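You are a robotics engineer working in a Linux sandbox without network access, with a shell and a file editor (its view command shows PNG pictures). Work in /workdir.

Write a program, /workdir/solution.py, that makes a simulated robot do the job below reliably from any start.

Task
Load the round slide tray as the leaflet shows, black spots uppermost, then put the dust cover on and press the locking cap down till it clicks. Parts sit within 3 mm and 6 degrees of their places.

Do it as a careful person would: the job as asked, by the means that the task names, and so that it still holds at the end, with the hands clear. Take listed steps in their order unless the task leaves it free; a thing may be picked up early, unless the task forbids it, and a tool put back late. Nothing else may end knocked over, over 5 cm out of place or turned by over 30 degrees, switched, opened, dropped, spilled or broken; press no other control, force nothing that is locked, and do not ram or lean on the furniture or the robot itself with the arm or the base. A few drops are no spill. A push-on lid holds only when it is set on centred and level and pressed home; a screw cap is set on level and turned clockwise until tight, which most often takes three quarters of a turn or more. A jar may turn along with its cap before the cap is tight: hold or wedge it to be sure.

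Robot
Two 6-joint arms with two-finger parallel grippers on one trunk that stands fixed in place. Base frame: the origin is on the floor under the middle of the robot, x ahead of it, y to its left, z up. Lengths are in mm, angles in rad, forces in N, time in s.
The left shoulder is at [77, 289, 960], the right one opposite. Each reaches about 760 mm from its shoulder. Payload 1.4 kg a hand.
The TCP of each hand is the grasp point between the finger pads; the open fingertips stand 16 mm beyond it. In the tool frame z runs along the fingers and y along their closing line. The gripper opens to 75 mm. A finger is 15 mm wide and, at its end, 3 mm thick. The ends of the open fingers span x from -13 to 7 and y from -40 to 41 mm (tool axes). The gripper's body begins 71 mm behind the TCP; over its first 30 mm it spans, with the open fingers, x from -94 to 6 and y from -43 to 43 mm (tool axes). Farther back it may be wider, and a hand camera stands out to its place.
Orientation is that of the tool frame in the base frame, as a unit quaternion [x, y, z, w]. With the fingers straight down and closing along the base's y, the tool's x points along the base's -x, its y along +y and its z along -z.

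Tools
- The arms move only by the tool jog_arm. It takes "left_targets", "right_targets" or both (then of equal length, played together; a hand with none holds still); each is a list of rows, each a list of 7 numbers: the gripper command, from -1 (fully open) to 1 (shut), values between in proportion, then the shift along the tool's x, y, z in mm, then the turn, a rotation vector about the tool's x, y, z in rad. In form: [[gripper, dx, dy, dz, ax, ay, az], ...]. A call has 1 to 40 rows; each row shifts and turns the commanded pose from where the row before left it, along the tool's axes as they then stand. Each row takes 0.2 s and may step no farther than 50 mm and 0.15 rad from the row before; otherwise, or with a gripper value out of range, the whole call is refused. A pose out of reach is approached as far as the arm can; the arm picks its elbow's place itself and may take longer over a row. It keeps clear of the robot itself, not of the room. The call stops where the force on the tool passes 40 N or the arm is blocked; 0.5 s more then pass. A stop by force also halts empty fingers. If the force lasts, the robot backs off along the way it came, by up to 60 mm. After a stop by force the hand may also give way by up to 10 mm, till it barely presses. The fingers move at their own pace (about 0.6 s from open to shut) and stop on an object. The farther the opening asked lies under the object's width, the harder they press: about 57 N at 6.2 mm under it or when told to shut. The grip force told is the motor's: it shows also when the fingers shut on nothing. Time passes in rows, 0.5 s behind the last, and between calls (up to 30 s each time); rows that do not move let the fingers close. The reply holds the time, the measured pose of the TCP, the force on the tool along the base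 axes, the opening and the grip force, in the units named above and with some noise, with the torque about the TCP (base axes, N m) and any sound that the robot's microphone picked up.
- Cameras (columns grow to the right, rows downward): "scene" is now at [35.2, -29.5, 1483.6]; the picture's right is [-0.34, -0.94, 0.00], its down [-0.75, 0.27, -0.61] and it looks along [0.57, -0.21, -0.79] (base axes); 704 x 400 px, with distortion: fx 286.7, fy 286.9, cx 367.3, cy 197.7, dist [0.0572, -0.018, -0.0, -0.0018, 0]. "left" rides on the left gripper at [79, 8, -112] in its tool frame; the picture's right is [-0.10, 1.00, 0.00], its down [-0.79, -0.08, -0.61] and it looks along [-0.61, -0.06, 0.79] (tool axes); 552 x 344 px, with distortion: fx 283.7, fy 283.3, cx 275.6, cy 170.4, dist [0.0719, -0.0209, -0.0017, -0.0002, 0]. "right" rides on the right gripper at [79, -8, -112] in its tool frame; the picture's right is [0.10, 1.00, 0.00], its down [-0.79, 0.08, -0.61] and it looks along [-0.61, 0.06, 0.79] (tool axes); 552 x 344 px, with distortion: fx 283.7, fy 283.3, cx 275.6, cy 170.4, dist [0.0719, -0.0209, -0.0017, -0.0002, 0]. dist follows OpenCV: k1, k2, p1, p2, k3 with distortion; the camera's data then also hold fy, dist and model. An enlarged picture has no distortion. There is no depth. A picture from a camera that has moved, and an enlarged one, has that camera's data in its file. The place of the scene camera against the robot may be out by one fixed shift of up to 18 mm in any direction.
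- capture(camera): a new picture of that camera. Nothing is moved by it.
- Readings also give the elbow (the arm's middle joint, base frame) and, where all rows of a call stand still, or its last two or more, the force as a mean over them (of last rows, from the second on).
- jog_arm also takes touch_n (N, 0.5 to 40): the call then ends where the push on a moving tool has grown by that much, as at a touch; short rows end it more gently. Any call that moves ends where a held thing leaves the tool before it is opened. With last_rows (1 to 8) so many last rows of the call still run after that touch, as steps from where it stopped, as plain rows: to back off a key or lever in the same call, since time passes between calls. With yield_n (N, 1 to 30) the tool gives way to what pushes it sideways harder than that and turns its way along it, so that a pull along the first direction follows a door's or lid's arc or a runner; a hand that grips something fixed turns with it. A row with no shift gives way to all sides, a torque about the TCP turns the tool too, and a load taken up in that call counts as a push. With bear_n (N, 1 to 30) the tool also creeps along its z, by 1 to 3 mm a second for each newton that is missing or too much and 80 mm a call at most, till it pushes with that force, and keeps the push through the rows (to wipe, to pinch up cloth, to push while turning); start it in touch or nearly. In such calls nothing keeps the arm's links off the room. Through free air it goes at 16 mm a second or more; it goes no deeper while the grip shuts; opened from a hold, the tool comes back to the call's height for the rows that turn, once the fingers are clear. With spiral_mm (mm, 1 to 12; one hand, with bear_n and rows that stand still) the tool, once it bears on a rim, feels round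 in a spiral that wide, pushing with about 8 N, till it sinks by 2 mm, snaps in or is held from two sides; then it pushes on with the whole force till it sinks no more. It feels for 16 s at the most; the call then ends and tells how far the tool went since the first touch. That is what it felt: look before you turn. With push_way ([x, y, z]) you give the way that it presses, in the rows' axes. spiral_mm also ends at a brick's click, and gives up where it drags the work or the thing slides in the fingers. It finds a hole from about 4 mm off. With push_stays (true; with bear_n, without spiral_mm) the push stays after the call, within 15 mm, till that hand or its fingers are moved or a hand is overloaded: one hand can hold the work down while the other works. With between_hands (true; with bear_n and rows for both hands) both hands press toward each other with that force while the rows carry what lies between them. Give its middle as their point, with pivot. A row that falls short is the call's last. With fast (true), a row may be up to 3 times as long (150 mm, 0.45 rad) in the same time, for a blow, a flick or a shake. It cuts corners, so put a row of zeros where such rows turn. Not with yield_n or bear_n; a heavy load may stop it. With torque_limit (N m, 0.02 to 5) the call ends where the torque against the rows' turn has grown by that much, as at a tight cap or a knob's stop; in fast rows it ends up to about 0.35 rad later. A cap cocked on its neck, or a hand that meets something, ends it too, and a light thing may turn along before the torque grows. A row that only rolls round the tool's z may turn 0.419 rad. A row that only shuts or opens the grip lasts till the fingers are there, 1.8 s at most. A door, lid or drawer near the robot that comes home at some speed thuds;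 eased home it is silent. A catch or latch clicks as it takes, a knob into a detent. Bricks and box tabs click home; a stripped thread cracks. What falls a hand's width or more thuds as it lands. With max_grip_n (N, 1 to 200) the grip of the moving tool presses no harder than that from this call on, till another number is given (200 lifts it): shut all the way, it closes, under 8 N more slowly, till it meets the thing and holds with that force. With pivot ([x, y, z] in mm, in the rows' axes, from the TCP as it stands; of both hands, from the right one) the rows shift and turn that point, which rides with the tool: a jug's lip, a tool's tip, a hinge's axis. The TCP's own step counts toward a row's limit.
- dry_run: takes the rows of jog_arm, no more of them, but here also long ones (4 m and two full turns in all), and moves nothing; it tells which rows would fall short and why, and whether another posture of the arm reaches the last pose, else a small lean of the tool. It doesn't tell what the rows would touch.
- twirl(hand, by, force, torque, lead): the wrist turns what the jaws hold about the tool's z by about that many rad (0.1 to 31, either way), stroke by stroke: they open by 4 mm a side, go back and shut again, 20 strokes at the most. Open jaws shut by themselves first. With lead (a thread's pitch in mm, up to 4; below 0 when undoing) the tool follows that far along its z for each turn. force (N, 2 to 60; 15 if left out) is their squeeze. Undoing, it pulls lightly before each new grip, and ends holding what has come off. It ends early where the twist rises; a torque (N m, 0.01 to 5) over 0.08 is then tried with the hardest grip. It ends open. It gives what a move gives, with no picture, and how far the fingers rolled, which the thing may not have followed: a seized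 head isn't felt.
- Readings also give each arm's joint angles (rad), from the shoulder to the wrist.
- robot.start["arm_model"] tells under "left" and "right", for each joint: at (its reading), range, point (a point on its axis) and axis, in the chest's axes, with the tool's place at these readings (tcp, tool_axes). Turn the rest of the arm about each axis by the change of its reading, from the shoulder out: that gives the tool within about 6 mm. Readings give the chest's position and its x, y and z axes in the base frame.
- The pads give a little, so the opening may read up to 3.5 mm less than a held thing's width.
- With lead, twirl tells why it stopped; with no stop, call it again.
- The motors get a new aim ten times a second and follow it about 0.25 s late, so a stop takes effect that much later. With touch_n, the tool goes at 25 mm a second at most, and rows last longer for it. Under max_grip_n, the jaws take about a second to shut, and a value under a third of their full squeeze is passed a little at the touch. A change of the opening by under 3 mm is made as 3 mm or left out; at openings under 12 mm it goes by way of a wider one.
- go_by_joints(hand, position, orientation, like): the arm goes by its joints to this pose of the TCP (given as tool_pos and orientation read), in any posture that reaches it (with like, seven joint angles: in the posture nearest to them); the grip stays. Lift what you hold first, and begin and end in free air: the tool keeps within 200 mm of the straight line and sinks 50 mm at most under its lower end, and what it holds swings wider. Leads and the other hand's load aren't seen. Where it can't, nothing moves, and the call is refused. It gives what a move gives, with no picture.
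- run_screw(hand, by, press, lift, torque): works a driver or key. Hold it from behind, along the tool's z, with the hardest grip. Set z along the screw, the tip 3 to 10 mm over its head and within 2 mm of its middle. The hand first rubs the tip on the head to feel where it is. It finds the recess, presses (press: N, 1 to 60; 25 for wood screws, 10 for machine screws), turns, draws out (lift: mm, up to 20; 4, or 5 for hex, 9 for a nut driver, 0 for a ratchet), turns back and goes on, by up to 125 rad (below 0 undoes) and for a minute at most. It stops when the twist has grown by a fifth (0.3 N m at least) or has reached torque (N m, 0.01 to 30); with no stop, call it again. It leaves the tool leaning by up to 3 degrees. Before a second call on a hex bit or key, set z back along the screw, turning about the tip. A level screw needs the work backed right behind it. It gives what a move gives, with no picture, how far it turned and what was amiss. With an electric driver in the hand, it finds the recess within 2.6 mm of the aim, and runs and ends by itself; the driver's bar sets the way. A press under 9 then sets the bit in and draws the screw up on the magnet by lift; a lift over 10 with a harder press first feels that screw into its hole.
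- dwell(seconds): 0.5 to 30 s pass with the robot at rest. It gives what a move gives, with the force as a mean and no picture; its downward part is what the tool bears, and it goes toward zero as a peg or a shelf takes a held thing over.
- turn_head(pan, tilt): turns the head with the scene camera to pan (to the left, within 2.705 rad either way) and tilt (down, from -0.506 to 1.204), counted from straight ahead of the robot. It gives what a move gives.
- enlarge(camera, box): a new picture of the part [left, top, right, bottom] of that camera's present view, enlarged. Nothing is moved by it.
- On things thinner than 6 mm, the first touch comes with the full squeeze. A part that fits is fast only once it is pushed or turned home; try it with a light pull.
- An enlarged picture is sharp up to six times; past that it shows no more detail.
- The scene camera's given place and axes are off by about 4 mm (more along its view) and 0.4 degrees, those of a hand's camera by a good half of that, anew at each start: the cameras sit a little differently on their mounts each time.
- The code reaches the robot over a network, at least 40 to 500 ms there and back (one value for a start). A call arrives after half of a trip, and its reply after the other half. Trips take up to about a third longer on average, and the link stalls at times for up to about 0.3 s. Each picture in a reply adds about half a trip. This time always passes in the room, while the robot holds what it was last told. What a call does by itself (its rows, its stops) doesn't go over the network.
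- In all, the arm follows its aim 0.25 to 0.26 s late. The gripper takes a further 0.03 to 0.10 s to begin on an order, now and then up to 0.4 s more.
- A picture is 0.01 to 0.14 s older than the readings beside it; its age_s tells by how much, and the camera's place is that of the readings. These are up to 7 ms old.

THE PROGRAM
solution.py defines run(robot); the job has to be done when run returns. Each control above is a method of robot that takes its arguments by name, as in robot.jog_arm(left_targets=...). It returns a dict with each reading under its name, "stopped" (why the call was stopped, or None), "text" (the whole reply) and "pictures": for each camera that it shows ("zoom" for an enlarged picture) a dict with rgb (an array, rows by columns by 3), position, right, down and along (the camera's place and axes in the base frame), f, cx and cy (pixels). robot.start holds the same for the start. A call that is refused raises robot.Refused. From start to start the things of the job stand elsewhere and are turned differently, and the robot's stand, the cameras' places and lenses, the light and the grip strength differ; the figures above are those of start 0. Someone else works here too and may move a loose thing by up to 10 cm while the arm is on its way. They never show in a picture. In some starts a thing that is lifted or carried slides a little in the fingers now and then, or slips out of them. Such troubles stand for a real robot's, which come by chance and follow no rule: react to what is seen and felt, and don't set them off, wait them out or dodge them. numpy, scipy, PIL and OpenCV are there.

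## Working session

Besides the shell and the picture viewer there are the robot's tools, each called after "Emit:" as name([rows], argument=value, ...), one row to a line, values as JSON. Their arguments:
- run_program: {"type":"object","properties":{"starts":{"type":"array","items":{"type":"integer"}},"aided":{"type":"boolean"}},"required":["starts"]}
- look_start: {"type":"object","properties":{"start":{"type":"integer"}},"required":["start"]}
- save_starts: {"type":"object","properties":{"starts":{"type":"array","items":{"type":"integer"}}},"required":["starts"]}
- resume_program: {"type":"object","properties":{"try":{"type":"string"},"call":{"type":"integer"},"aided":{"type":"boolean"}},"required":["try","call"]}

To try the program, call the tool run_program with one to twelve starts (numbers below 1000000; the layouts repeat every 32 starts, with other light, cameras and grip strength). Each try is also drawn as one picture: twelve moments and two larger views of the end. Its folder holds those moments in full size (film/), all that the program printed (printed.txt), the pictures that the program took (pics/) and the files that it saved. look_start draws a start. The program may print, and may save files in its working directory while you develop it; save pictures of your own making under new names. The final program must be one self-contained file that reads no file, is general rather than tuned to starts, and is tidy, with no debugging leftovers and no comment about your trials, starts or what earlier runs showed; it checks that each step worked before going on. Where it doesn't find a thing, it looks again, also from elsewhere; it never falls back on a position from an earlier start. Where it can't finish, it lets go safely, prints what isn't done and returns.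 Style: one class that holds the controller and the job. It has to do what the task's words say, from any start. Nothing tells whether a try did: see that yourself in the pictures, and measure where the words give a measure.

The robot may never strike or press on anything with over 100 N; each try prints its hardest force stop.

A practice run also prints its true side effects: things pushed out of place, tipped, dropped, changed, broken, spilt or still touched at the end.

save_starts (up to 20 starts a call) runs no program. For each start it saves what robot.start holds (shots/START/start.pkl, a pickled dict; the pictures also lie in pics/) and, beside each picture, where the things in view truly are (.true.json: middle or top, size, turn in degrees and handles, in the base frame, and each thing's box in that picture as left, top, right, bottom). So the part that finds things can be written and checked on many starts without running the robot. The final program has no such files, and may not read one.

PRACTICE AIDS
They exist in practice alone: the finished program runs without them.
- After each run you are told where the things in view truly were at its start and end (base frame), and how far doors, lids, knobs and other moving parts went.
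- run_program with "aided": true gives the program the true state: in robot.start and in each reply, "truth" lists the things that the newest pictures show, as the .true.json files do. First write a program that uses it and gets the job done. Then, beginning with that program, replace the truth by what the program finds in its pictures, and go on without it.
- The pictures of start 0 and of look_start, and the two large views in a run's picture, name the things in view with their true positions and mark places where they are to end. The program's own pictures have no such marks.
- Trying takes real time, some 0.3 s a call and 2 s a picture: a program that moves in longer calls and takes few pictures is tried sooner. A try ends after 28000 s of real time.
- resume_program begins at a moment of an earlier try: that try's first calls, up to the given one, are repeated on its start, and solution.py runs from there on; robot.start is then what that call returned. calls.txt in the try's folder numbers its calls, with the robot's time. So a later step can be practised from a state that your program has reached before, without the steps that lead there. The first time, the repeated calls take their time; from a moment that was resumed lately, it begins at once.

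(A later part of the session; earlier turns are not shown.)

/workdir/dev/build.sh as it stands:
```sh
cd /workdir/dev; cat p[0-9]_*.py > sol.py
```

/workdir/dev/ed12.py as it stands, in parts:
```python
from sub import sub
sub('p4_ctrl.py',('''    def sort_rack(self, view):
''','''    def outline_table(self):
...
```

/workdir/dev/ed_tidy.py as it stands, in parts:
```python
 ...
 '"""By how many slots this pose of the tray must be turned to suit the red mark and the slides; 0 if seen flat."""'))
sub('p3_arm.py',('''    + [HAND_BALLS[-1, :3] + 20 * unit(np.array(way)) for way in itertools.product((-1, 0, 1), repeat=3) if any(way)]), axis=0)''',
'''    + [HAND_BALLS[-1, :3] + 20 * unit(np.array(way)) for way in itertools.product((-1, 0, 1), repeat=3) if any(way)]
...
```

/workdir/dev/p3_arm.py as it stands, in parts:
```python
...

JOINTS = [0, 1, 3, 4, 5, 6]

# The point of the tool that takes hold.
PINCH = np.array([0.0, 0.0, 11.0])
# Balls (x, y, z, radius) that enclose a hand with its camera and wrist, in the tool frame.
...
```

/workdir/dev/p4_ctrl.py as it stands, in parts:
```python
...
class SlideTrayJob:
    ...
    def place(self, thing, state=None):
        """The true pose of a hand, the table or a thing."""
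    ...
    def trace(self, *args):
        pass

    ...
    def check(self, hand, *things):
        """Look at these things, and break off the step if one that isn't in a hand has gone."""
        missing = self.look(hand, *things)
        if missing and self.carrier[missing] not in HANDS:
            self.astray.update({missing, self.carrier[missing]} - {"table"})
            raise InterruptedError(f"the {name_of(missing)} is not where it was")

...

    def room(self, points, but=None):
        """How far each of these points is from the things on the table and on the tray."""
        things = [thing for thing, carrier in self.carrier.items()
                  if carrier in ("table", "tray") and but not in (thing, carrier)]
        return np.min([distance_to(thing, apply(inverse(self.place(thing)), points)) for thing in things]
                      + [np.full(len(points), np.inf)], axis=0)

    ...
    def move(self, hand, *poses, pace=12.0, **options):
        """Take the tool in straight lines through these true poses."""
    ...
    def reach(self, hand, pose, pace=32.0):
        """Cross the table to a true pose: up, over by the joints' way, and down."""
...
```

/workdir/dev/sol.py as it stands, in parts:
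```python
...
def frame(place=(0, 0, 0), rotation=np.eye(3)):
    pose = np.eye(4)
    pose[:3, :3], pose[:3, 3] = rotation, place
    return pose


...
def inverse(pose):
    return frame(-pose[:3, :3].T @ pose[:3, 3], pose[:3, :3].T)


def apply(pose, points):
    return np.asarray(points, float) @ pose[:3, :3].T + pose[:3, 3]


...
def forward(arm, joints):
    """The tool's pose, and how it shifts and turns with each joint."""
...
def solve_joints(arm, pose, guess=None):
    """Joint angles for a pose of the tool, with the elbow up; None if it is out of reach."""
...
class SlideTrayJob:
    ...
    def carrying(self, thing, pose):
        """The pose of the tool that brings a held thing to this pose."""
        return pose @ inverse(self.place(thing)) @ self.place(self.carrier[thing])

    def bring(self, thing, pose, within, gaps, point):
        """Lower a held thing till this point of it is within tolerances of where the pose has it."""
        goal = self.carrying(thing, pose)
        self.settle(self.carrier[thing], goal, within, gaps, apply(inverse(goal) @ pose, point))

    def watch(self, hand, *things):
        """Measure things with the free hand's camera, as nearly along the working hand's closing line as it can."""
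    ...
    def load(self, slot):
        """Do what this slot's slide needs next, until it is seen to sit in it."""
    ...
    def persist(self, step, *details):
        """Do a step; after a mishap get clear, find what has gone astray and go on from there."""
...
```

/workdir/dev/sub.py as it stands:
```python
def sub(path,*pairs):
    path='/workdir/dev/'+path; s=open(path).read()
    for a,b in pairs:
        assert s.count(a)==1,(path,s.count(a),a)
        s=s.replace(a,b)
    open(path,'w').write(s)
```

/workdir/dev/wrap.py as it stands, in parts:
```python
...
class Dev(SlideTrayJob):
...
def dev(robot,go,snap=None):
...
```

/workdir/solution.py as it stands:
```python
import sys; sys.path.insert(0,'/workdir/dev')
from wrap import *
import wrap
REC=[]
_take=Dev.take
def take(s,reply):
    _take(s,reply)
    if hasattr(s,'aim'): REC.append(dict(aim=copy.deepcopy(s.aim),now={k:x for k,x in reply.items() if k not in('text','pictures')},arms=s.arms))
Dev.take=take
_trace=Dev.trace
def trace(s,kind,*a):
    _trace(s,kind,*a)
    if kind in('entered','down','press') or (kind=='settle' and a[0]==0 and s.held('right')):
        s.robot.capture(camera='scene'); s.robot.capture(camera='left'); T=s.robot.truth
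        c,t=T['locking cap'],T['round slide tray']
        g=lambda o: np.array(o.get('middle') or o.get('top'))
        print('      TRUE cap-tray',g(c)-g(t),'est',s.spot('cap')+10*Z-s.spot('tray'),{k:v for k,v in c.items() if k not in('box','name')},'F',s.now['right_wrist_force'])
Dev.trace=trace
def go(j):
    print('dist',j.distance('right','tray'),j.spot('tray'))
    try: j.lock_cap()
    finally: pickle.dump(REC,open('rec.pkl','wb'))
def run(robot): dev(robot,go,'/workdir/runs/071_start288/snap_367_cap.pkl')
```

```bash
cd /workdir; ls shots/0/pics; python3 -c "
import json,glob
f=glob.glob('shots/0/pics/*scene.true.json')[0]; d=json.load(open(f)); print(json.dumps(d)[:900])"
```

```text
000_left.json
000_left.png
000_left.true.json
000_right.json
000_right.png
000_right.true.json
000_scene.json
000_scene.png
000_scene.true.json
{"time_s": 0.0, "things": [{"name": "round slide tray", "centre": [635.0, -96.0, 784.0], "size": [176.0, 176.0, 88.0], "yaw": -56.0, "tilt": 0, "foot_top_z": [740.0, 828.0], "box": [292, 164, 348, 212]}, {"name": "blue slide", "centre": [429.0, 7.0, 771.0], "size": [3.0, 50.0, 50.0], "yaw": -60.0, "tilt": 0, "foot_top_z": [746.0, 796.0], "box": [294, 239, 310, 257]}, {"name": "yellow slide", "centre": [375.0, 101.0, 771.0], "size": [3.0, 50.0, 50.0], "yaw": -60.0, "tilt": 0, "foot_top_z": [746.0, 796.0], "box": [261, 268, 279, 288]}, {"name": "red slide", "centre": [465.0, -55.0, 771.0], "size": [3.0, 50.0, 50.0], "yaw": -60.0, "tilt": 0, "foot_top_z": [746.0, 796.0], "box": [313, 222, 329, 239]}, {"name": "white slide", "centre": [339.0, 163.0, 771.0], "size": [3.0, 50.0, 50.0], "yaw": -60.0, "tilt": 0, "foot_top_z": [746.0, 796.0], "box": [235, 290, 256, 311]}, {"name": "green slide", 
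```

```bash
cd /workdir; sed -i "s/o.get('middle') or o.get('top')/o['centre']/; s/{k:v for k,v in c.items() if k not in('box','name')}/c['tilt'],t['tilt'],g(t)/; s/s.spot('cap')+10\*Z-s.spot('tray')/s.spot('cap')+(10.5-44)*Z-s.spot('tray')/" solution.py
```

```text
(no output)
```

Emit:
resume_program(try="071_start288", call=367, aided=true)

```text
start 288: the program ran to its end; ended at 607 s after 63 calls; force stops 0; side effects: none; picture: runs/073_start288/film.png
truly, at the start (base frame, mm): round slide tray middle [635.0, -96.0, 784.0], turned -56.0 degrees; blue slide middle [429.0, 7.0, 771.0], turned -60.0 degrees; yellow slide middle [375.0, 101.0, 771.0], turned -60.0 degrees; red slide middle [465.0, -55.0, 771.0], turned -60.0 degrees; white slide middle [339.0, 163.0, 771.0], turned -60.0 degrees; green slide middle [393.0, 69.0, 771.0], turned -60.0 degrees; orange slide middle [447.0, -24.0, 771.0], turned -60.0 degrees; purple slide middle [357.0, 132.0, 771.0], turned -60.0 degrees; pink slide middle [411.0, 38.0, 771.0], turned -60.0 degrees; dust cover middle [799.0, -282.0, 757.0], turned 28.0 degrees; locking cap middle [533.0, -191.0, 750.0], turned 95.0 degrees; slide sorter middle [402.0, 54.0, 751.0], turned -60.0 degrees; slide leaflet middle [570.0, 330.0, 873.0], turned -51.0 degrees; front cover middle [145.0, 470.0, 756.0], turned -45.0 degrees; blue ticket pad middle [206.0, 532.0, 758.0], turned -45.0 degrees
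truly, at the end (base frame, mm): round slide tray middle [648.0, -94.0, 784.0], turned 94.0 degrees; blue slide middle [705.0, -89.0, 771.0], turned 94.0 degrees; yellow slide middle [700.0, -118.0, 771.0], turned 64.0 degrees; red slide middle [680.0, -140.0, 771.0], turned 34.0 degrees; white slide middle [652.0, -151.0, 771.0], turned 4.0 degrees; green slide middle [623.0, -145.0, 771.0], turned -25.0 degrees; orange slide middle [601.0, -126.0, 771.0], turned -55.0 degrees; purple slide middle [592.0, -98.0, 771.0], turned -86.0 degrees; pink slide middle [596.0, -69.0, 771.0], turned -116.0 degrees; dust cover middle [649.0, -93.0, 799.0], turned 42.0 degrees; locking cap middle [648.0, -94.0, 827.0], turned 98.0 degrees; slide sorter middle [402.0, 54.0, 751.0], turned -60.0 degrees; slide leaflet middle [570.0, 330.0, 873.0], turned -51.0 degrees; type leaflet middle [998.0, -27.0, 873.0], turned 135.0 degrees
```

```bash
cd /workdir/runs/073_start288; cut -c1-200 trace.txt | tail -60
```

```text
dist 620.2287776355041 [645.3 -94.7 739.5]
[367] t=550.2 MARK cap
[367] t=550.2 plan cap right 40.0
#0 right cap n=48 share=0.96 [-2.6 -3.  -1.4] [-0.   0.1  0. ]
#1 right cap n=48 share=0.94 [ 0.4 -0.2 -0.3] [0. 0. 0.]
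    settle 22 [ 0.9 -0.3 -2.3] [ 0.   0.1 -0.1]
    settle 8 [ 0.1  0.2 -0.5] [ 0.   0.1 -0.1]
    settle 0 [-1.3 -0.2  0.1] [ 0.   0.2 -0.1]
[377] t=567.7 gripped cap 24.6
[378] t=568.5 gripped cap 24.6
[381] t=573.8 out of sight tray
#2 right cap n=44 share=0.85 [ 0.3 -0.1 -1.5] [-0.4 -0.2 -0. ]
    settle 12 [-1.4  2.4 -3.9] [-0.2  0.2 -0.1]
    settle 0 [ 1.8 -0.7  2.2] [ 0.1 -0.2  0.1]
      TRUE cap-tray [ 1. -1. 69.] est [-2.   0.  68.3] 0 0 [633. -99. 784.] F [0.6, 0.1, 0.1]
#3 left tray n=111 share=0.84 [-0.  -1.6 -1.2] [-0.  -0.1  0.1]
#3 left cap n=31 share=1.00 [ 2.  -0.4  0.7] [0.4 0.2 0. ]
#4 right tray n=79 share=0.80 [1.4 2.4 0.4] [ 0.1 -0.   0.1]
#4 right cap n=45 share=0.87 [-0.   0.  -0.2] [-0.1 -0.3 -0. ]
    settle 5 [2.5 0.8 4.1] [-0.  -0.4  0.2]
    settle 0 [ 0.8 -0.2 -2.6] [ 0.  -0.1  0.1]
      TRUE cap-tray [ 0.  0. 64.] est [-0.8 -0.1 62.1] 0 0 [633. -99. 784.] F [-2.6, -2.4, -0.6]
[393] t=586.5 entered 13 [0. 0.] [1.4 0.  9.8]
      TRUE cap-tray [ 2.  0. 53.] est [ 1.4  0.5 51.3] 0 0 [633. -99. 784.] F [-1.3, -0.5, 2.8]
[396] t=588.2 entered 28 [0. 0.] [ 4.4 -0.6  5.8]
      TRUE cap-tray [ 4.  1. 50.] est [ 4.5  0.9 47.3] 16 0 [633. -99. 784.] F [-2.0, 0.5, 4.8]
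    settle 0 [-2.2  0.3 -6. ] [-0.1  0.6  0.1]
      TRUE cap-tray [ 3.  0. 50.] est [ 2.3  0.5 48. ] 17 0 [633. -99. 784.] F [-3.5, -0.6, 0.2]
    settle 0 [-2.3  0.4 -2.6] [-0.1  0.5 -0.1]
      TRUE cap-tray [ 3.  0. 47.] est [ 2.4  0.4 44.6] 17 0 [633. -99. 784.] F [-0.3, -0.9, 0.8]
#5 right tray n=64 share=0.79 [ 0.3  0.1 -0.6] [0.  0.1 0.2]
[405] t=590.7 down [ 3.4 -0.3  3.1]
      TRUE cap-tray [ 3.  0. 47.] est [ 3.4  0.9 45.6] 17 0 [633. -99. 784.] F [-0.3, -0.9, 0.8]
[408] t=592.4 press 12 [-1.0, -1.1, 5.7] [2.4 0.8 1.4]
      TRUE cap-tray [ 3.  0. 46.] est [ 2.4  0.8 43.8] 17 0 [633. -99. 784.] F [-1.0, -1.1, 5.7]
[411] t=593.7 press 24 [0.9, 1.0, 10.2] [ 2.9 -0.4  0.6]
      TRUE cap-tray [ 3.  0. 46.] est [ 2.9 -0.4 43.1] 17 0 [633. -99. 784.] F [0.9, 1.0, 10.2]
[414] t=595.2 press 36 [-3.7, -0.6, 11.4] [ 2.9  0.4 -0.1]
      TRUE cap-tray [ 3.  0. 46.] est [ 2.9  0.4 42.4] 16 0 [633. -99. 784.] F [-3.7, -0.6, 11.4]
[417] t=596.8 press 48 [-9.0, -2.6, 16.3] [ 3.   1.2 -1. ]
      TRUE cap-tray [ 3.  0. 46.] est [ 3.   1.2 41.5] 16 0 [633. -99. 784.] F [-9.0, -2.6, 16.3]
[420] t=598.8 press 60 [-12.3, -4.7, 17.9] [ 3.8  1.6 -1.4]
      TRUE cap-tray [ 3.  1. 45.] est [ 3.8  1.6 41.1] 15 1 [634. -99. 785.] F [-12.3, -4.7, 17.9]
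   TEXT 423 heard: snap
[423] t=600.4 press 72 [-8.3, -4.7, 13.5] [28.  11.1 -5. ]
      TRUE cap-tray [ 1.  0. 43.] est [28.  11.1 37.5] 3 0 [660. -89. 784.] F [-8.3, -4.7, 13.5]
#6 right tray n=76 share=0.79 [15.8  5.2 -0.5] [ 0.   0.1 -1.7]
    surprise 0 333
#6 right cap n=49 share=0.94 [-0.1  0.  -0.4] [ 0.2  0.  -0. ]
#7 left tray n=108 share=0.81 [ 0.3 -1.4 -0.3] [-0.1 -0.1 -0.6]
#7 left cap n=51 share=1.00 [-0.1 -0.1 -0. ] [ 0.1  0.1 -0. ]
[430] t=606.0 released cap [-0.1  0.1 -0.3  0.1  0.   0. ]
left off [-0.2 -0.1 -0.2 -1.   2.   0.2] gain% [-0.4 -0.1 -0.2 -0.1 -0.4 -0.2] foot [ 0.7 -1.4  0.2] mount [-0.  -1.8 -0.7] [ 0.1 -0.  -0. ]
right off [ 0.5  0.3 -0.1 -0.1 -0.2  1.3] gain% [-0.7  0.   0.7  1.  -0.5 -0.5] foot [10.8 -3.8 -0.5] mount [-2.3 -1.3 -0.1] [ 0.1 -0.1 -0.1]
scene [-10.4   3.7  17.6] table [-0.4]
cpu 3.297771831 clock 606.0 calls 430 pics 8
```

```bash
cd /workdir/dev; cat > t60.py <<'E'
import sys,pickle; from sol import *
np.set_printoptions(precision=1,suppress=True,linewidth=200)
R=pickle.load(open(sys.argv[1],'rb')); last=None
for r in R:
    n=r['now']; arm=r['arms']['right']; q=np.array(n['right_joint angles'])[JOINTS]
    read=frame(n['right_tool_pos'],Rotation.from_quat(n['right_orientation']).as_matrix())
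    q0=solve_joints(arm,read,q); qc=solve_joints(arm,r['aim']['right'],q)
    if qc is None or n['clock']==last: continue
    last=n['clock']; J=forward(arm,q)[1]; W=np.r_[n['right_wrist_force'],np.array(n['right_moment'])*1000]
    print(n['clock'],'q',(q*1000)[1:4],'cmd-q',((qc-q0)*1000),'tau',J.T@W/1000,'F',W[:3],'p',read[:3,3])
E
python3 t60.py ../runs/073_start288/rec.pkl
```

```text
550.2 q [ 737. 1429.  190.] cmd-q [-0.5 -9.2  6.5 -3.3  0.7 -3.9] tau [-0.1  0.1 -0.3 -0.3  0.   0. ] F [ 1.8  0.6 -0.5] p [ 600.4 -111.5  866.2]
557.2 q [ 737. 1431.  190.] cmd-q [-0.4 -8.8  5.7 -2.9  0.8 -3.8] tau [-0.   0.  -0.3 -0.2 -0.  -0. ] F [ 1.3  0.4 -0.3] p [ 600.3 -111.6  866.2]
558.2 q [ 733. 1438.  183.] cmd-q [-0.2 -5.8 -1.9  4.2  0.8 -3.2] tau [ 0.3  0.1 -0.6 -0.5 -0.1  0. ] F [ 2.6  1.4 -0.6] p [ 599.9 -111.9  866. ]
561.1 q [ 326. 2162.  -45.] cmd-q [1.9 1.2 0.4 1.9 3.5 2.3] tau [ 0.1 -0.4 -0.6 -0.3 -0.  -0. ] F [1.2 0.4 0.7] p [ 470.8 -204.7  839.1]
563.0 q [ 497. 2087. -133.] cmd-q [ 1.1  7.5 -6.2 -2.   3.1 -0.5] tau [-0.1  0.1  0.4  0.2  0.  -0. ] F [-1.1 -0.4  0.2] p [ 494.1 -199.6  802.3]
564.5 q [ 607. 2014. -169.] cmd-q [ 1.5  7.1 -7.3  0.   0.7 -1.4] tau [ 0.  -0.   0.6  0.4  0.  -0. ] F [-2.1 -0.4  1. ] p [ 511.8 -196.3  780.8]
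565.6 q [ 668. 1970. -187.] cmd-q [ 2.4  6.7 -8.2  2.7  1.8 -2.5] tau [-0.2  0.1  0.3  0.2  0.   0.1] F [-0.7 -0.4  0.1] p [ 521.5 -194.6  768.3]
566.6 q [ 703. 1939. -192.] cmd-q [ 1.9  3.6 -5.5  6.3  1.6 -4.6] tau [-0.4 -0.   0.7  0.4  0.2 -0. ] F [-2.3 -1.4  1.1] p [ 527.7 -192.7  761.7]
567.7 q [ 702. 1939. -192.] cmd-q [-1.1  3.8 -4.4  4.4 -5.9 -4.9] tau [ 0.2 -0.5 -0.3 -0.1 -0.1  0. ] F [-0.3  0.3  1.1] p [ 527.7 -192.5  761.9]
568.5 q [ 702. 1939. -192.] cmd-q [-1.1  3.8 -4.4  4.4 -5.9 -4.9] tau [-0.1  0.   0.1  0.1  0.   0. ] F [-0.2 -0.2  0.1] p [ 527.7 -192.5  761.9]
570.6 q [ 553. 1890.   17.] cmd-q [  0.3 -12.6   1.2   2.1  -3.5  -3. ] tau [ 0.3  0.7  0.2  0.  -0.1  0.1] F [ 0.6  0.9 -1.7] p [ 527.1 -193.   821.1]
573.8 q [930. 848. 667.] cmd-q [  5.9  -5.5  15.7 -12.6   3.6   0.3] tau [ 0.   0.4  0.9  0.8  0.  -0. ] F [-3.4 -1.2 -0.5] p [ 631.  -103.5  912.8]
575.4 q [937. 949. 557.] cmd-q [  3.7  -1.1  14.8 -10.3  -1.1   1.6] tau [ 0.4 -0.7 -1.6 -1.4 -0.1  0. ] F [6.  2.8 0.4] p [ 632.  -102.6  884.7]
576.5 q [ 941. 1012.  497.] cmd-q [ 1.7  3.4 -3.6 -1.5 -0.5  1.3] tau [-0.1 -0.1 -0.2 -0.1  0.  -0. ] F [0.6 0.1 0.1] p [ 628.1 -100.7  866.7]
582.1 q [ 941. 1012.  497.] cmd-q [ 1.5  3.7 -4.5 -0.9 -0.7  1.1] tau [-0.2 -0.5 -0.5 -0.3  0.  -0. ] F [ 1.1 -0.1  0.7] p [ 628.  -100.6  866.6]
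583.6 q [ 939. 1042.  475.] cmd-q [  1.3   3.8 -11.9   4.9  -1.1   2.5] tau [ 0.3  0.2 -0.  -0.1 -0.1 -0. ] F [ 0.6  0.7 -0.5] p [ 625.8 -101.2  859.2]
584.5 q [ 942. 1035.  473.] cmd-q [ 0.5  7.2 -3.4 -7.5 -1.3  2.7] tau [-0.8  0.7  1.1  0.8  0.2 -0.1] F [-2.6 -2.4 -0.6] p [627.1 -99.7 860.9]
586.5 q [ 956. 1052.  435.] cmd-q [  0.9  11.1  15.1 -23.3  -1.9   3.7] tau [-0.1 -1.5 -0.7 -0.   0.   0. ] F [-1.3 -0.5  2.8] p [629.2 -99.3 850.1]
588.2 q [ 958. 1075.  394.] cmd-q [  1.9  27.1  21.  -28.2  -3.    1.8] tau [ 0.7 -2.6 -1.3 -0.2 -0.2  0. ] F [-2.   0.5  4.8] p [632.1 -99.  846. ]
589.5 q [ 958. 1066.  412.] cmd-q [ 1.2  8.7  1.  -0.5 -3.1  2.8] tau [ 0.4  0.3  0.9  0.8 -0.1  0. ] F [-3.5 -0.6  0.2] p [630.1 -99.4 846.8]
590.7 q [ 963. 1070.  407.] cmd-q [ 1.1  7.   5.8  2.  -4.9  1.3] tau [-0.5 -0.4 -0.1  0.   0.2 -0.1] F [-0.3 -0.9  0.8] p [630.2 -99.5 843.4]
592.4 q [ 963. 1075.  400.] cmd-q [  0.9  22.6  17.3 -21.9  -3.5   0.8] tau [-0.4 -3.2 -1.8 -0.5  0.1 -0. ] F [-1.  -1.1  5.7] p [630.2 -99.1 842.3]
593.7 q [ 962. 1082.  389.] cmd-q [  3.   44.2  19.5 -39.7  -3.7   1.1] tau [ 0.4 -6.  -4.  -1.4 -0.   0. ] F [ 0.9  1.  10.2] p [ 630.6 -100.4  841.5]
595.2 q [ 960. 1089.  380.] cmd-q [  1.7  61.3  33.1 -69.6  -3.8   2.2] tau [ 0.4 -6.3 -3.3 -0.7 -0.1  0. ] F [-3.7 -0.6 11.4] p [630.6 -99.6 840.8]
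596.8 q [ 956. 1105.  365.] cmd-q [ -0.2  86.7  26.6 -80.2  -6.1   1.6] tau [ 0.3 -8.4 -3.5 -0.1  0.  -0. ] F [-9.  -2.6 16.3] p [630.5 -98.8 839.9]
598.8 q [ 955. 1114.  349.] cmd-q [  0.  110.1  26.4 -96.6  -4.9   1.9] tau [-0.2 -8.8 -3.   0.5  0.1 -0. ] F [-12.3  -4.7  17.9] p [631.2 -98.5 839.5]
600.4 q [ 995. 1112.  208.] cmd-q [-1.4 92.8 33.8 16.3 -8.8 -0.4] tau [-1.  -7.3 -2.9 -0.4  0.4 -0.1] F [-8.3 -4.7 13.5] p [653.8 -90.  835.4]
602.9 q [ 986. 1065.  340.] cmd-q [ -0.  -17.1   4.1  78.1  -5.    1.9] tau [-0.   0.7  0.  -0.3  0.  -0. ] F [ 1.9  0.6 -1.9] p [641.8 -94.7 839.6]
604.2 q [ 986. 1065.  401.] cmd-q [ -0.9 -16.6   3.4  17.1  -6.1   0.9] tau [-0.1 -0.  -0.6 -0.6  0.1 -0. ] F [ 2.7  0.7 -0.7] p [629.5 -98.7 832. ]
606.0 q [ 787. 1286.  386.] cmd-q [ 2.6 -6.4 -4.3  7.6 -0.7  3.5] tau [ 0.1 -0.4 -1.  -0.7 -0.  -0. ] F [2.9 1.2 0.2] p [ 595.3 -110.4  866.1]
```

```bash
cd /workdir/dev; ls ../runs/071_start{192,256,230,288}/snap_*cover.pkl; cat > mini.py <<'E'
import sys; sys.path.insert(0,'/workdir/dev')
from wrap import *
_lead=Dev.lead_in
def lead_in(self,thing,base,target,mouth,point,within):
    hand=self.carrier[thing]
    def over(height, shift=(0, 0)): return self.place(base) @ target @ frame([*shift, height])
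    def miss(height): return apply(inverse(over(height)) @ self.place(thing), point) - point
    self.verbose=False
    for shift in [(x,0) for _ in range(2) for x in (0,-1,-2,-3)]+[(1,0)]:
        self.reach(hand, self.carrying(thing, over(mouth + 60)))
        self.bring(thing, over(mouth + 16), (9, 9, 9), (12,), point)
        if shift[0]==0:
            self.watch(hand, base, thing)
        self.check(hand, base, thing)
        self.bring(thing, over(mouth + 5, shift), (*within, 4.0), (5,), point)
        m0=miss(mouth+5)
        self.move(hand, self.carrying(thing, over(mouth - 13, shift)), pace=5)
        print('TRIAL',thing,shift,'before',m0,'after',miss(mouth-13))
        self.move(hand, self.carrying(thing, over(mouth + 25)))
    return _lead(self,thing,base,target,mouth,point,within)
Dev.lead_in=lead_in
def go(j):
    j.persist(j.fit_cover); j.persist(j.lock_cap)
E
cat > ../solution.py <<'E'
import sys; sys.path.insert(0,'/workdir/dev')
from mini import *
def run(robot): dev(robot,go,'/workdir/runs/071_start192/snap_310_cover.pkl')
E
```

```text
../runs/071_start192/snap_310_cover.pkl
../runs/071_start192/snap_377_cover.pkl
../runs/071_start192/snap_397_cover.pkl
../runs/071_start192/snap_428_cover.pkl
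../runs/071_start192/snap_448_cover.pkl
../runs/071_start192/snap_472_cover.pkl
../runs/071_start192/snap_531_cover.pkl
../runs/071_start192/snap_564_cover.pkl
../runs/071_start230/snap_311_cover.pkl
../runs/071_start256/snap_311_cover.pkl
../runs/071_start288/snap_323_cover.pkl
```

Emit:
resume_program(try="071_start192", call=310)

```text
start 192: the program ran to its end; ended at 957 s after 272 calls; force stops 0; side effects: none; picture: runs/074_start192/film.png
truly, at the start (base frame, mm): round slide tray middle [635.0, -96.0, 784.0], turned -56.0 degrees; blue slide middle [429.0, 7.0, 771.0], turned -60.0 degrees; yellow slide middle [375.0, 101.0, 771.0], turned -60.0 degrees; red slide middle [465.0, -55.0, 771.0], turned -60.0 degrees; white slide middle [339.0, 163.0, 771.0], turned -60.0 degrees; green slide middle [393.0, 69.0, 771.0], turned -60.0 degrees; orange slide middle [447.0, -24.0, 771.0], turned -60.0 degrees; purple slide middle [357.0, 132.0, 771.0], turned -60.0 degrees; pink slide middle [411.0, 38.0, 771.0], turned -60.0 degrees; dust cover middle [799.0, -282.0, 757.0], turned 28.0 degrees; locking cap middle [533.0, -191.0, 750.0], turned 95.0 degrees; slide sorter middle [402.0, 54.0, 751.0], turned -60.0 degrees; slide leaflet middle [570.0, 330.0, 873.0], turned -51.0 degrees; front cover middle [145.0, 470.0, 756.0], turned -45.0 degrees
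truly, at the end (base frame, mm): round slide tray middle [632.0, -104.0, 784.0], turned 98.0 degrees; blue slide middle [688.0, -96.0, 771.0], turned 99.0 degrees; yellow slide middle [686.0, -125.0, 771.0], turned 68.0 degrees; red slide middle [668.0, -149.0, 771.0], turned 38.0 degrees; white slide middle [641.0, -161.0, 771.0], turned 8.0 degrees; green slide middle [611.0, -158.0, 771.0], turned -21.0 degrees; orange slide middle [587.0, -140.0, 771.0], turned -52.0 degrees; purple slide middle [575.0, -113.0, 771.0], turned -82.0 degrees; pink slide middle [580.0, -83.0, 771.0], turned -112.0 degrees; dust cover middle [633.0, -104.0, 799.0], turned 44.0 degrees; locking cap middle [632.0, -104.0, 827.0], turned 112.0 degrees; slide sorter middle [402.0, 53.0, 751.0], turned -60.0 degrees; slide leaflet middle [570.0, 330.0, 873.0], turned -51.0 degrees; type leaflet middle [998.0, -27.0, 873.0], turned 135.0 degrees
```

```bash
cd /workdir/runs/074_start192; grep -E "TRIAL|entered|MISHAP|press|down|plan|Error" trace.txt | cut -c1-200 | tail -60
```

```text
[342] t=603.5 plan cover right 40.0
TRIAL cover (0, 0) before [-0.2  0.2  0.3] after [ 1.4 -0.3  9.4]
TRIAL cover (-1, 0) before [-1.7  0.2  0.1] after [-1.8  0.4  6.8]
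TRIAL cover (-2, 0) before [-2.1 -0.8  0.2] after [-0.2 -0.5  9.3]
TRIAL cover (-3, 0) before [-2.5  0.  -2.7] after [-1.8 -1.1  5.2]
TRIAL cover (0, 0) before [-0.3  0.1  1.2] after [0.3 1.  8.8]
TRIAL cover (-1, 0) before [-0.8 -0.2  0. ] after [-1.  -0.5  3.1]
TRIAL cover (-2, 0) before [-2.5  0.4 -0.1] after [-1.6  0.5  1.5]
TRIAL cover (-3, 0) before [-2.7 -0.1 -1.4] after [-2.2  0.4  6.2]
TRIAL cover (1, 0) before [ 1.8 -0.3  0.8] after [0.  0.6 9.5]
[454] t=764.9 entered 13 [0. 0.] [0.2 0.5 5.7]
[457] t=767.5 down [-0.1  0.2 -0.1]
[461] t=771.4 plan cap right 40.0
[467] t=786.9 MISHAP the cap is not where it was
[476] t=798.0 plan cap right 40.0
TRIAL cap (0, 0) before [0.  0.4 1.1] after [-0.1 -0.1  1.7]
TRIAL cap (-1, 0) before [-0.4 -0.2 -0.8] after [-0.6 -0.5  1.6]
TRIAL cap (-2, 0) before [-2.6  0.8  0.8] after [-1.1  0.3  3.6]
TRIAL cap (-3, 0) before [-2.4  0.2 -0.1] after [-1.   0.1  2. ]
TRIAL cap (0, 0) before [ 0.1 -0.3  2.8] after [1.1 0.7 8.9]
TRIAL cap (-1, 0) before [-0.9 -0.4 -1. ] after [ 1.  -0.3  8.4]
TRIAL cap (-2, 0) before [-1.3  0.1  1.9] after [-0.6  0.2  4.8]
TRIAL cap (-3, 0) before [-3.1  0.1  0.5] after [-1.1  0.5  9.2]
TRIAL cap (1, 0) before [ 1.2 -0.   0.2] after [1.9 0.3 9.5]
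[573] t=946.2 entered 13 [0. 0.] [ 0.7 -0.3  1.2]
[575] t=947.4 down [ 1.1 -0.   0.8]
[576] t=949.3 press 12 [-0.8, 0.7, 5.3] [ 0.7  0.4 -0.3]
[577] t=950.9 press 24 [1.6, 0.7, 7.2] [ 0.4  0.7 -1.4]
```

```bash
cd /workdir/dev; python3 - <<'E'
from sub import sub
sub('p3_arm.py',('''JOINTS = [0, 1, 3, 4, 5, 6]
''','''JOINTS = [0, 1, 3, 4, 5, 6]
# How stiffly each joint follows its command, in N mm per rad.
STIFFNESS = np.array([80, 80, 80, 10, 10, 10]) * 1e3
'''))
sub('p4_ctrl.py',('''    def room(self, points, but=None):''','''    def pressing(self, hand, pose, force):
        """The pose to aim at so that a tool that is held up in this pose pushes straight down with this force.

        The wrist is so soft that an aim which merely lies lower pushes along the fingers instead.
        """
        arm = self.arms[hand]
        joints = solve_joints(arm, pose, self.joints(hand))
        start, slope = forward(arm, joints)
        push = np.r_[-force * Z, np.cross(start[:3, :3] @ PINCH, -force * Z)]
        return forward(arm, joints + push @ slope / STIFFNESS)[0]

    def room(self, points, but=None):'''))
E
sh build.sh; cat > mini.py <<'E'
import sys; sys.path.insert(0,'/workdir/dev')
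from wrap import *
_lead=Dev.lead_in
def lead_in(self,thing,base,target,mouth,point,within):
    hand=self.carrier[thing]
    def over(height, shift=(0, 0)): return self.place(base) @ target @ frame([*shift, height])
    def miss(height): return apply(inverse(over(height)) @ self.place(thing), point) - point
    self.verbose=False
    for k,shift in enumerate([(x,0) for _ in range(3) for x in (1,0,-1.5,-3)]):
        self.reach(hand, self.carrying(thing, over(mouth + 60)))
        self.bring(thing, over(mouth + 16), (9, 9, 9), (12,), point)
        if k%2==0:
            self.watch(hand, base, thing)
        self.check(hand, base, thing)
        self.bring(thing, over(mouth + 5, shift), (*within, 4.0), (5,), point)
        out=[miss(mouth+5)]
        for goal in (self.pressing(hand,self.carrying(thing, over(mouth - 4, shift)),f) for f in (1.5,3,5)):
            self.move(hand, goal, pace=5)
            out.append(miss(mouth))
            if out[-1][2]<-7: break
        print('TRIAL',thing,shift,*out)
        self.move(hand, self.carrying(thing, over(miss(0)[2])), self.carrying(thing, over(mouth + 25)))
    return _lead(self,thing,base,target,mouth,point,within)
Dev.lead_in=lead_in
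def go(j):
    j.persist(j.fit_cover); j.persist(j.lock_cap)
E
```

```text
(no output)
```

Emit:
resume_program(try="071_start192", call=310)

```text
start 192: the program ran to its end; ended at 1088 s after 350 calls; force stops 0; side effects: none; picture: runs/075_start192/film.png
truly, at the start (base frame, mm): round slide tray middle [635.0, -96.0, 784.0], turned -56.0 degrees; blue slide middle [429.0, 7.0, 771.0], turned -60.0 degrees; yellow slide middle [375.0, 101.0, 771.0], turned -60.0 degrees; red slide middle [465.0, -55.0, 771.0], turned -60.0 degrees; white slide middle [339.0, 163.0, 771.0], turned -60.0 degrees; green slide middle [393.0, 69.0, 771.0], turned -60.0 degrees; orange slide middle [447.0, -24.0, 771.0], turned -60.0 degrees; purple slide middle [357.0, 132.0, 771.0], turned -60.0 degrees; pink slide middle [411.0, 38.0, 771.0], turned -60.0 degrees; dust cover middle [799.0, -282.0, 757.0], turned 28.0 degrees; locking cap middle [533.0, -191.0, 750.0], turned 95.0 degrees; slide sorter middle [402.0, 54.0, 751.0], turned -60.0 degrees; slide leaflet middle [570.0, 330.0, 873.0], turned -51.0 degrees; front cover middle [145.0, 470.0, 756.0], turned -45.0 degrees
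truly, at the end (base frame, mm): round slide tray middle [637.0, -85.0, 784.0], turned 98.0 degrees; blue slide middle [693.0, -76.0, 771.0], turned 99.0 degrees; yellow slide middle [690.0, -105.0, 771.0], turned 68.0 degrees; red slide middle [672.0, -129.0, 771.0], turned 38.0 degrees; white slide middle [645.0, -141.0, 771.0], turned 8.0 degrees; green slide middle [615.0, -138.0, 771.0], turned -22.0 degrees; orange slide middle [591.0, -120.0, 771.0], turned -52.0 degrees; purple slide middle [580.0, -93.0, 771.0], turned -82.0 degrees; pink slide middle [584.0, -64.0, 771.0], turned -112.0 degrees; dust cover middle [637.0, -84.0, 799.0], turned 44.0 degrees; locking cap middle [637.0, -85.0, 827.0], turned 101.0 degrees; slide sorter middle [402.0, 53.0, 751.0], turned -60.0 degrees; slide leaflet middle [570.0, 330.0, 873.0], turned -51.0 degrees; type leaflet middle [998.0, -27.0, 873.0], turned 135.0 degrees
```

```bash
cd /workdir/runs/075_start192; grep -E "TRIAL|entered|MISHAP|press|down|plan|Error|left c" trace.txt | cut -c1-200 | tail -70
```

```text
[359] t=635.3 plan cover right 40.0
#12 left cover n=64 share=0.77 [ 2.   0.7 -1.9] [-0.4 -0.6  0. ]
TRIAL cover (1, 0) [ 1.8  0.6 -0.4] [ -1.5   0.7 -10.9]
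TRIAL cover (0, 0) [0.4 0.1 0. ] [ -1.9  -0.3 -11.1]
#15 left cover n=65 share=0.78 [ 0.5 -0.3 -0.2] [0.  0.1 0. ]
TRIAL cover (-1.5, 0) [-1.7 -0.2 -0.2] [-2.1  0.5 -3.1] [-1.9  1.  -8.5]
TRIAL cover (-3, 0) [-3.3  0.2 -0.4] [-4.6 -0.2 -1. ] [-3.3 -0.3 -3.4] [ -2.9  -0.1 -13.6]
#18 left cover n=65 share=0.79 [ 1.1  0.3 -0.3] [0.1 0.1 0. ]
TRIAL cover (1, 0) [ 1.  -0.  -1.1] [ -1.4  -0.9 -11. ]
TRIAL cover (0, 0) [-0.6  0.6 -2.6] [-1.8  0.2 -9.1]
#21 left cover n=64 share=0.77 [ 1.   0.4 -0.1] [0.  0.2 0. ]
TRIAL cover (-1.5, 0) [-2.2  0.5 -2.6] [-1.4  0.5 -4.8] [ -1.6  -0.  -10.6]
TRIAL cover (-3, 0) [-2.5  0.6 -0.3] [-3.2  0.5 -2.7] [-2.3  0.2 -6.2] [ -2.8   0.3 -14.4]
#24 left cover n=63 share=0.76 [ 1.3 -0.1  0.6] [0.1 0.  0. ]
TRIAL cover (1, 0) [ 0.8 -0.3 -1.6] [ -1.1  -0.5 -11.3]
TRIAL cover (0, 0) [-0.8  0.1 -0.6] [ -2.   -0.3 -11.2]
#27 left cover n=65 share=0.78 [ 0.5  0.7 -1.2] [0.  0.3 0. ]
TRIAL cover (-1.5, 0) [-1.   0.5  0.3] [-1.5 -0.1 -4.5] [-1.7  0.5 -9.2]
TRIAL cover (-3, 0) [-3.  -0.3 -0.1] [-3.4  0.3 -2.1] [-2.2  0.1 -5.6] [ -2.5   1.3 -13.5]
#31 left cover n=64 share=0.77 [ 1.1  1.2 -0.3] [0.  0.2 0. ]
[507] t=855.8 entered 13 [0. 0.] [-1.1  1.1  2. ]
[509] t=857.2 down [0.2 0.1 3.6]
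#35 left cover n=89 share=0.99 [ 0.5  0.3 -0.3] [ 0.1 -0.2  0. ]
[513] t=861.1 plan cap right 45.0
#38 left cap n=32 share=0.97 [ 2.1 -0.4 -0.3] [0.2 0.3 0. ]
TRIAL cap (1, 0) [ 0.6  0.5 -1.1] [-1.3 -1.  -8.7]
TRIAL cap (0, 0) [ 0.9  0.  -1.9] [ -1.1  -0.5 -10.3]
#41 left cap n=32 share=0.94 [ 0.9 -0.5  0.3] [0.7 0.1 0. ]
TRIAL cap (-1.5, 0) [-1.4 -0.8  1. ] [-2.8 -0.7 -3.4] [-1.5 -0.6 -9.3]
TRIAL cap (-3, 0) [-2.3 -0.8  3.7] [-3.  -0.3 -2.8] [-1.8 -0.8 -5.5] [ -2.3  -0.3 -12.9]
#44 left cap n=32 share=0.97 [ 0.6 -0.6  0.4] [0.6 0.  0. ]
TRIAL cap (1, 0) [ 0.6 -0.2 -0.9] [-1.2 -0.4 -8.5]
TRIAL cap (0, 0) [-0.2 -0.4 -0.3] [-1.1 -0.4 -8.7]
#47 left cap n=33 share=1.00 [ 0.7 -0.1 -0.4] [ 0.8 -0.3  0. ]
TRIAL cap (-1.5, 0) [-1.8 -0.  -2.1] [-1.1  0.4 -9.1]
TRIAL cap (-3, 0) [-2.8 -0.1 -0.6] [-1.4  0.4 -6.2] [ -1.8   0.5 -12.5]
#50 left cap n=32 share=0.97 [ 0.7 -0.7  0.8] [ 0.7 -0.3  0. ]
TRIAL cap (1, 0) [ 0.9  0.7 -1.8] [-1.  -0.3 -8.1]
TRIAL cap (0, 0) [-0.6 -0.5 -0.4] [-1.2 -0.1 -7.9]
#53 left cap n=33 share=1.00 [ 0.8 -0.5  0.5] [ 0.8 -0.3  0. ]
TRIAL cap (-1.5, 0) [-1.7 -0.1 -0.1] [-1.3 -0.4 -4.7] [ -1.5  -0.7 -11.3]
TRIAL cap (-3, 0) [-3.6 -0.3 -2.2] [-3.6 -0.3 -3.4] [-1.5 -0.  -5.9] [ -2.    0.1 -13.2]
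#57 left cap n=33 share=0.97 [ 0.8 -0.8  0.9] [ 0.7 -0.3  0. ]
[652] t=1078.4 entered 13 [0. 0.] [-0.1 -0.1  1.6]
[654] t=1079.5 down [ 0.7 -0.1  0.8]
[655] t=1081.4 press 12 [-0.4, 1.0, 5.3] [ 0.2 -0.2 -1.6]
#61 left cap n=51 share=1.00 [ 0.7 -0.3 -0.9] [0.2 0.  0. ]
```

```bash
cd /workdir/runs; cat > /workdir/dev/stat_sl.py <<'E'
import glob,re,sys,collections
import numpy as np
rows=[]
for d in sorted(glob.glob('/workdir/runs/'+sys.argv[1]+'_start*')):
    try: t=open(d+'/trace.txt').read()
    except: continue
    t=t.split('MARK cover')[0]
    for part in re.split(r'MARK slot\d',t)[1:]:
        pl=re.findall(r'plan (\w+) (\w+) (-?\d+)',part)
        en=re.findall(r'entered (\d+) \[.*?\] \[(.*?)\]',part)
        if pl and en: rows.append((d[14:],pl[-1][0],int(pl[-1][2]),[(int(float(a)),[float(x) for x in b.split()]) for a,b in en],'MISHAP' in part))
by=collections.defaultdict(list)
for r in rows: by[r[2]//15*15].append(r)
for k in sorted(by):
    v=by[k]; print('tilt',k,len(v),'n entered',collections.Counter(len(r[3]) for r in v),'z first',np.round(np.percentile([r[3][0][1][2] for r in v],[10,50,90]),1),'x',np.round(np.percentile([r[3][0][1][0] for r in v],[10,50,90]),1))
for r in rows:
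    if len(r[3])>2: print(r)
E
python3 /workdir/dev/stat_sl.py "0[4-7]?" | cut -c1-250 | tail -40
```

```text
tilt 15 108 n entered Counter({1: 104, 2: 3, 3: 1}) z first [-0.5  0.8  3.6] x [-0.1  0.5  1.1]
tilt 30 180 n entered Counter({1: 170, 2: 9, 3: 1}) z first [-0.6  0.9  3.2] x [-0.2  0.4  1.1]
tilt 45 31 n entered Counter({1: 25, 2: 6}) z first [-0.9  0.7 11.4] x [-0.1  0.6  1.5]
tilt 60 1 n entered Counter({2: 1}) z first [10.9 10.9 10.9] x [0.8 0.8 0.8]
('055_start123457', 'blue', 25, [(13, [1.5, -2.7, 10.7]), (28, [1.9, -3.2, 9.2]), (13, [0.0, 1.3, 1.2])], False)
('071_start288', 'red', 40, [(13, [1.2, 2.2, 10.2]), (28, [1.7, 3.1, 9.8]), (13, [0.8, -0.3, 4.9])], False)
```

```bash
cd /workdir/dev; cat > mini.py <<'E'
import sys; sys.path.insert(0,'/workdir/dev')
from wrap import *
_lead=Dev.lead_in
SHIFTS=[(2.5,0),(1.5,0),(0,0),(-1.5,0),(-3,0),(0,1.5),(0,-1.5),(1.5,1.5),(1.5,-1.5),(-1.5,1.5),(2.5,0),(3.5,0)]
def lead_in(self,thing,base,target,mouth,point,within):
    hand=self.carrier[thing]
    def over(height, shift=(0, 0)): return self.place(base) @ target @ frame([*shift, height])
    def miss(height): return apply(inverse(over(height)) @ self.place(thing), point) - point
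    self.verbose=False
    for k,shift in enumerate(SHIFTS):
        self.reach(hand, self.carrying(thing, over(mouth + 60)))
        self.bring(thing, over(mouth + 16), (9, 9, 9), (12,), point)
        if k%2==0:
            self.watch(hand, base, thing)
        self.check(hand, base, thing)
        self.bring(thing, over(mouth + 5, shift), (*within, 4.0), (5,), point)
        out=[miss(mouth+5)]
        for depth,f in ((13,0),(4,3),(4,5.5)):
            self.move(hand, self.pressing(hand,self.carrying(thing, over(mouth - depth, shift)),f), pace=5)
            out.append(miss(mouth))
            if out[-1][2]<-6: break
        print('TRIAL',thing,shift,*out)
        self.move(hand, self.carrying(thing, over(miss(0)[2])), self.carrying(thing, over(mouth + 25)))
    return _lead(self,thing,base,target,mouth,point,within)
Dev.lead_in=lead_in
def go(j):
    j.persist(j.fit_cover); j.persist(j.lock_cap)
E
cat > ../solution.py <<'E'
import sys; sys.path.insert(0,'/workdir/dev')
from mini import *
def run(robot): dev(robot,go,'/workdir/runs/071_start256/snap_311_cover.pkl')
E
```

```text
(no output)
```

Emit:
resume_program(try="071_start256", call=311)

```text
start 256: the program ran to its end; ended at 998 s after 372 calls; force stops 0; side effects: none; picture: runs/076_start256/film.png
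truly, at the start (base frame, mm): round slide tray middle [635.0, -96.0, 784.0], turned -56.0 degrees; blue slide middle [429.0, 7.0, 771.0], turned -60.0 degrees; yellow slide middle [375.0, 101.0, 771.0], turned -60.0 degrees; red slide middle [465.0, -55.0, 771.0], turned -60.0 degrees; white slide middle [339.0, 163.0, 771.0], turned -60.0 degrees; green slide middle [393.0, 69.0, 771.0], turned -60.0 degrees; orange slide middle [447.0, -24.0, 771.0], turned -60.0 degrees; purple slide middle [357.0, 132.0, 771.0], turned -60.0 degrees; pink slide middle [411.0, 38.0, 771.0], turned -60.0 degrees; dust cover middle [799.0, -282.0, 757.0], turned 28.0 degrees; locking cap middle [533.0, -191.0, 750.0], turned 95.0 degrees; slide sorter middle [402.0, 54.0, 751.0], turned -60.0 degrees; slide leaflet middle [570.0, 330.0, 873.0], turned -51.0 degrees; front cover middle [145.0, 470.0, 756.0], turned -45.0 degrees
truly, at the end (base frame, mm): round slide tray middle [650.0, -101.0, 784.0], turned 121.0 degrees; blue slide middle [699.0, -72.0, 771.0], turned 121.0 degrees; yellow slide middle [707.0, -100.0, 771.0], turned 90.0 degrees; red slide middle [700.0, -128.0, 771.0], turned 60.0 degrees; white slide middle [679.0, -149.0, 771.0], turned 31.0 degrees; green slide middle [651.0, -157.0, 771.0], turned 1.0 degrees; orange slide middle [623.0, -150.0, 771.0], turned -29.0 degrees; purple slide middle [602.0, -130.0, 771.0], turned -59.0 degrees; pink slide middle [594.0, -101.0, 771.0], turned -89.0 degrees; dust cover middle [651.0, -100.0, 799.0], turned 42.0 degrees; locking cap middle [650.0, -101.0, 827.0], turned 100.0 degrees; slide leaflet middle [570.0, 330.0, 873.0], turned -51.0 degrees; slide sorter middle [402.0, 53.0, 751.0], turned -60.0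 degrees; type leaflet middle [998.0, -27.0, 873.0], turned 135.0 degrees
```

```bash
cd /workdir/runs/076_start256; grep -E "TRIAL|entered|MISHAP|press|down|plan|Error|left c" trace.txt | cut -c1-200 | tail -70; ls ../071_start256/snap*
```

```text
[372] t=596.7 plan cover right 45.0
#16 left cover n=76 share=0.95 [ 1.2 -0.4 -0.3] [-0.2  0.1  0. ]
TRIAL cover (2.5, 0) [ 3.4  0.2 -1.1] [10.5  0.1 -0.6] [ 7.8  0.2 -1.2] [ 6.8  0.2 -2.4]
TRIAL cover (1.5, 0) [2.1 0.5 1. ] [ 1.8  0.6 -1.8] [ -2.6   0.2 -15.4]
#19 left cover n=75 share=0.94 [ 0.7  0.3 -0.1] [-0.2 -0.   0. ]
TRIAL cover (0, 0) [-0.9  0.1 -2.6] [ -0.3   0.6 -13.6]
TRIAL cover (-1.5, 0) [-1.2 -0.7 -1.7] [ -0.8   0.2 -13. ]
#22 left cover n=77 share=0.96 [ 0.4 -0.2 -0.4] [-0.1 -0.   0. ]
TRIAL cover (-3, 0) [-2.7 -0.7 -2.3] [-1.5  0.1 -8.4]
TRIAL cover (0, 1.5) [-1.   1.3 -3.5] [ 2.   1.6 -1.5] [-1.9  1.7 -9.8]
#25 left cover n=74 share=0.93 [ 0.5  0.9 -0.2] [-0.2  0.1  0. ]
TRIAL cover (0, -1.5) [ 0.3 -0.9 -2.5] [ 5.8 -1.1 -0.6] [ 2.  -0.4 -1.8] [ 1.2 -0.4 -2.5]
TRIAL cover (1.5, 1.5) [ 1.1  1.4 -0.1] [ 1.   1.1 -2.9] [ -2.6   1.6 -13.7]
#28 left cover n=74 share=0.93 [1.  0.8 0.1] [-0.2 -0.1  0. ]
TRIAL cover (1.5, -1.5) [ 1.4 -1.4 -0.9] [ 2.  -0.7 -3. ] [ -2.   -0.3 -17.7]
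TRIAL cover (-1.5, 1.5) [-1.6  0.8  0.6] [ -1.4   0.8 -12.1]
#31 left cover n=74 share=0.93 [0.7 0.8 0.1] [-0.2 -0.1  0. ]
TRIAL cover (2.5, 0) [3.2 0.2 0.1] [ 2.8  0.2 -1.7] [ -1.8   0.1 -14.6]
TRIAL cover (3.5, 0) [3.4 0.1 1.2] [10.1  0.2 -0.5] [ 8.7 -0.  -1.1] [ 6.8 -0.  -2.2]
#35 left cover n=72 share=0.90 [ 0.6 -0.5 -0.4] [-0. -0.  0.]
[529] t=798.0 entered 13 [0. 0.] [-0.6  0.8  0.3]
[531] t=799.2 down [ 0.4 -0.1 -0.1]
#39 left cover n=85 share=0.98 [ 0.8  0.6 -0.2] [ 0.  -0.1  0. ]
[535] t=802.4 plan cap right 45.0
#42 left cap n=33 share=1.00 [ 2.   0.2 -0.6] [0.4 0.4 0. ]
TRIAL cap (2.5, 0) [ 3.3 -0.5  1.8] [ 2.8  0.1 -2.2] [ -0.9   0.1 -12.2]
TRIAL cap (1.5, 0) [ 1.6  0.  -2.2] [ 1.8 -0.  -3.1] [ -1.2   0.8 -12. ]
#45 left cap n=33 share=0.97 [ 0.9 -0.1 -0. ] [-0.1  0.5  0. ]
TRIAL cap (0, 0) [ 0.3  0.2 -0.2] [  0.4   0.7 -11.6]
TRIAL cap (-1.5, 0) [-2.  -0.   1.6] [-0.4 -0.2 -9.7]
#48 left cap n=33 share=1.00 [ 0.5 -0.1  0.1] [0.3 0.8 0. ]
TRIAL cap (-3, 0) [-3.6 -0.   0.4] [-0.9  0.1 -6.5]
TRIAL cap (0, 1.5) [-0.4  1.5  0.1] [ -0.2   1.4 -11.2]
#51 left cap n=33 share=0.97 [ 0.6 -0.1  0.1] [-0.   0.6  0. ]
TRIAL cap (0, -1.5) [-0.5 -1.3 -1.8] [  0.2  -1.  -10.8]
TRIAL cap (1.5, 1.5) [ 2.3  1.1 -0.4] [ 2.5  1.3 -3.3] [ -0.6   1.5 -11.9]
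#54 left cap n=34 share=1.00 [ 0.7 -0.   0.1] [0.1 0.8 0. ]
TRIAL cap (1.5, -1.5) [ 1.6 -1.2 -0.3] [ 2.1 -0.6 -3.8] [ -0.6   0.  -12.1]
TRIAL cap (-1.5, 1.5) [-1.4  1.2 -0. ] [ -0.4   1.3 -10.8]
#57 left cap n=33 share=1.00 [ 0.3  0.  -0.1] [0.5 0.8 0. ]
TRIAL cap (2.5, 0) [ 1.9 -0.1  0.4] [ 8.5  0.4 -1.5] [ 7.2  1.1 -2.1] [ 6.2  0.6 -3.3]
TRIAL cap (3.5, 0) [ 3.4 -0.4 -0.7] [ 9.7 -0.6 -1. ] [ 6.4 -0.5 -2. ] [ 5.1  0.  -3.1]
#61 left cap n=33 share=0.97 [ 0.7 -0.2  0.5] [0.2 1.  0. ]
[674] t=988.5 entered 13 [0. 0.] [ 0.8 -0.   1.7]
[676] t=989.5 down [ 1.2 -0.2  0.9]
[677] t=990.9 press 12 [-1.6, 0.3, 5.7] [ 0.8  0.7 -0.1]
[678] t=992.3 press 24 [-3.6, -2.1, 8.7] [ 0.3  0.5 -1.4]
#65 left cap n=51 share=1.00 [ 0.6 -0.2 -0.2] [-0.4 -0.   0. ]
../071_start256/snap_113_slot2.pkl
../071_start256/snap_139_slot3.pkl
../071_start256/snap_188_slot4.pkl
../071_start256/snap_214_slot5.pkl
../071_start256/snap_22_mishap.pkl
../071_start256/snap_240_slot6.pkl
../071_start256/snap_285_slot7.pkl
../071_start256/snap_311_cover.pkl
../071_start256/snap_406_cap.pkl
../071_start256/snap_56_slot0.pkl
../071_start256/snap_86_slot1.pkl
```

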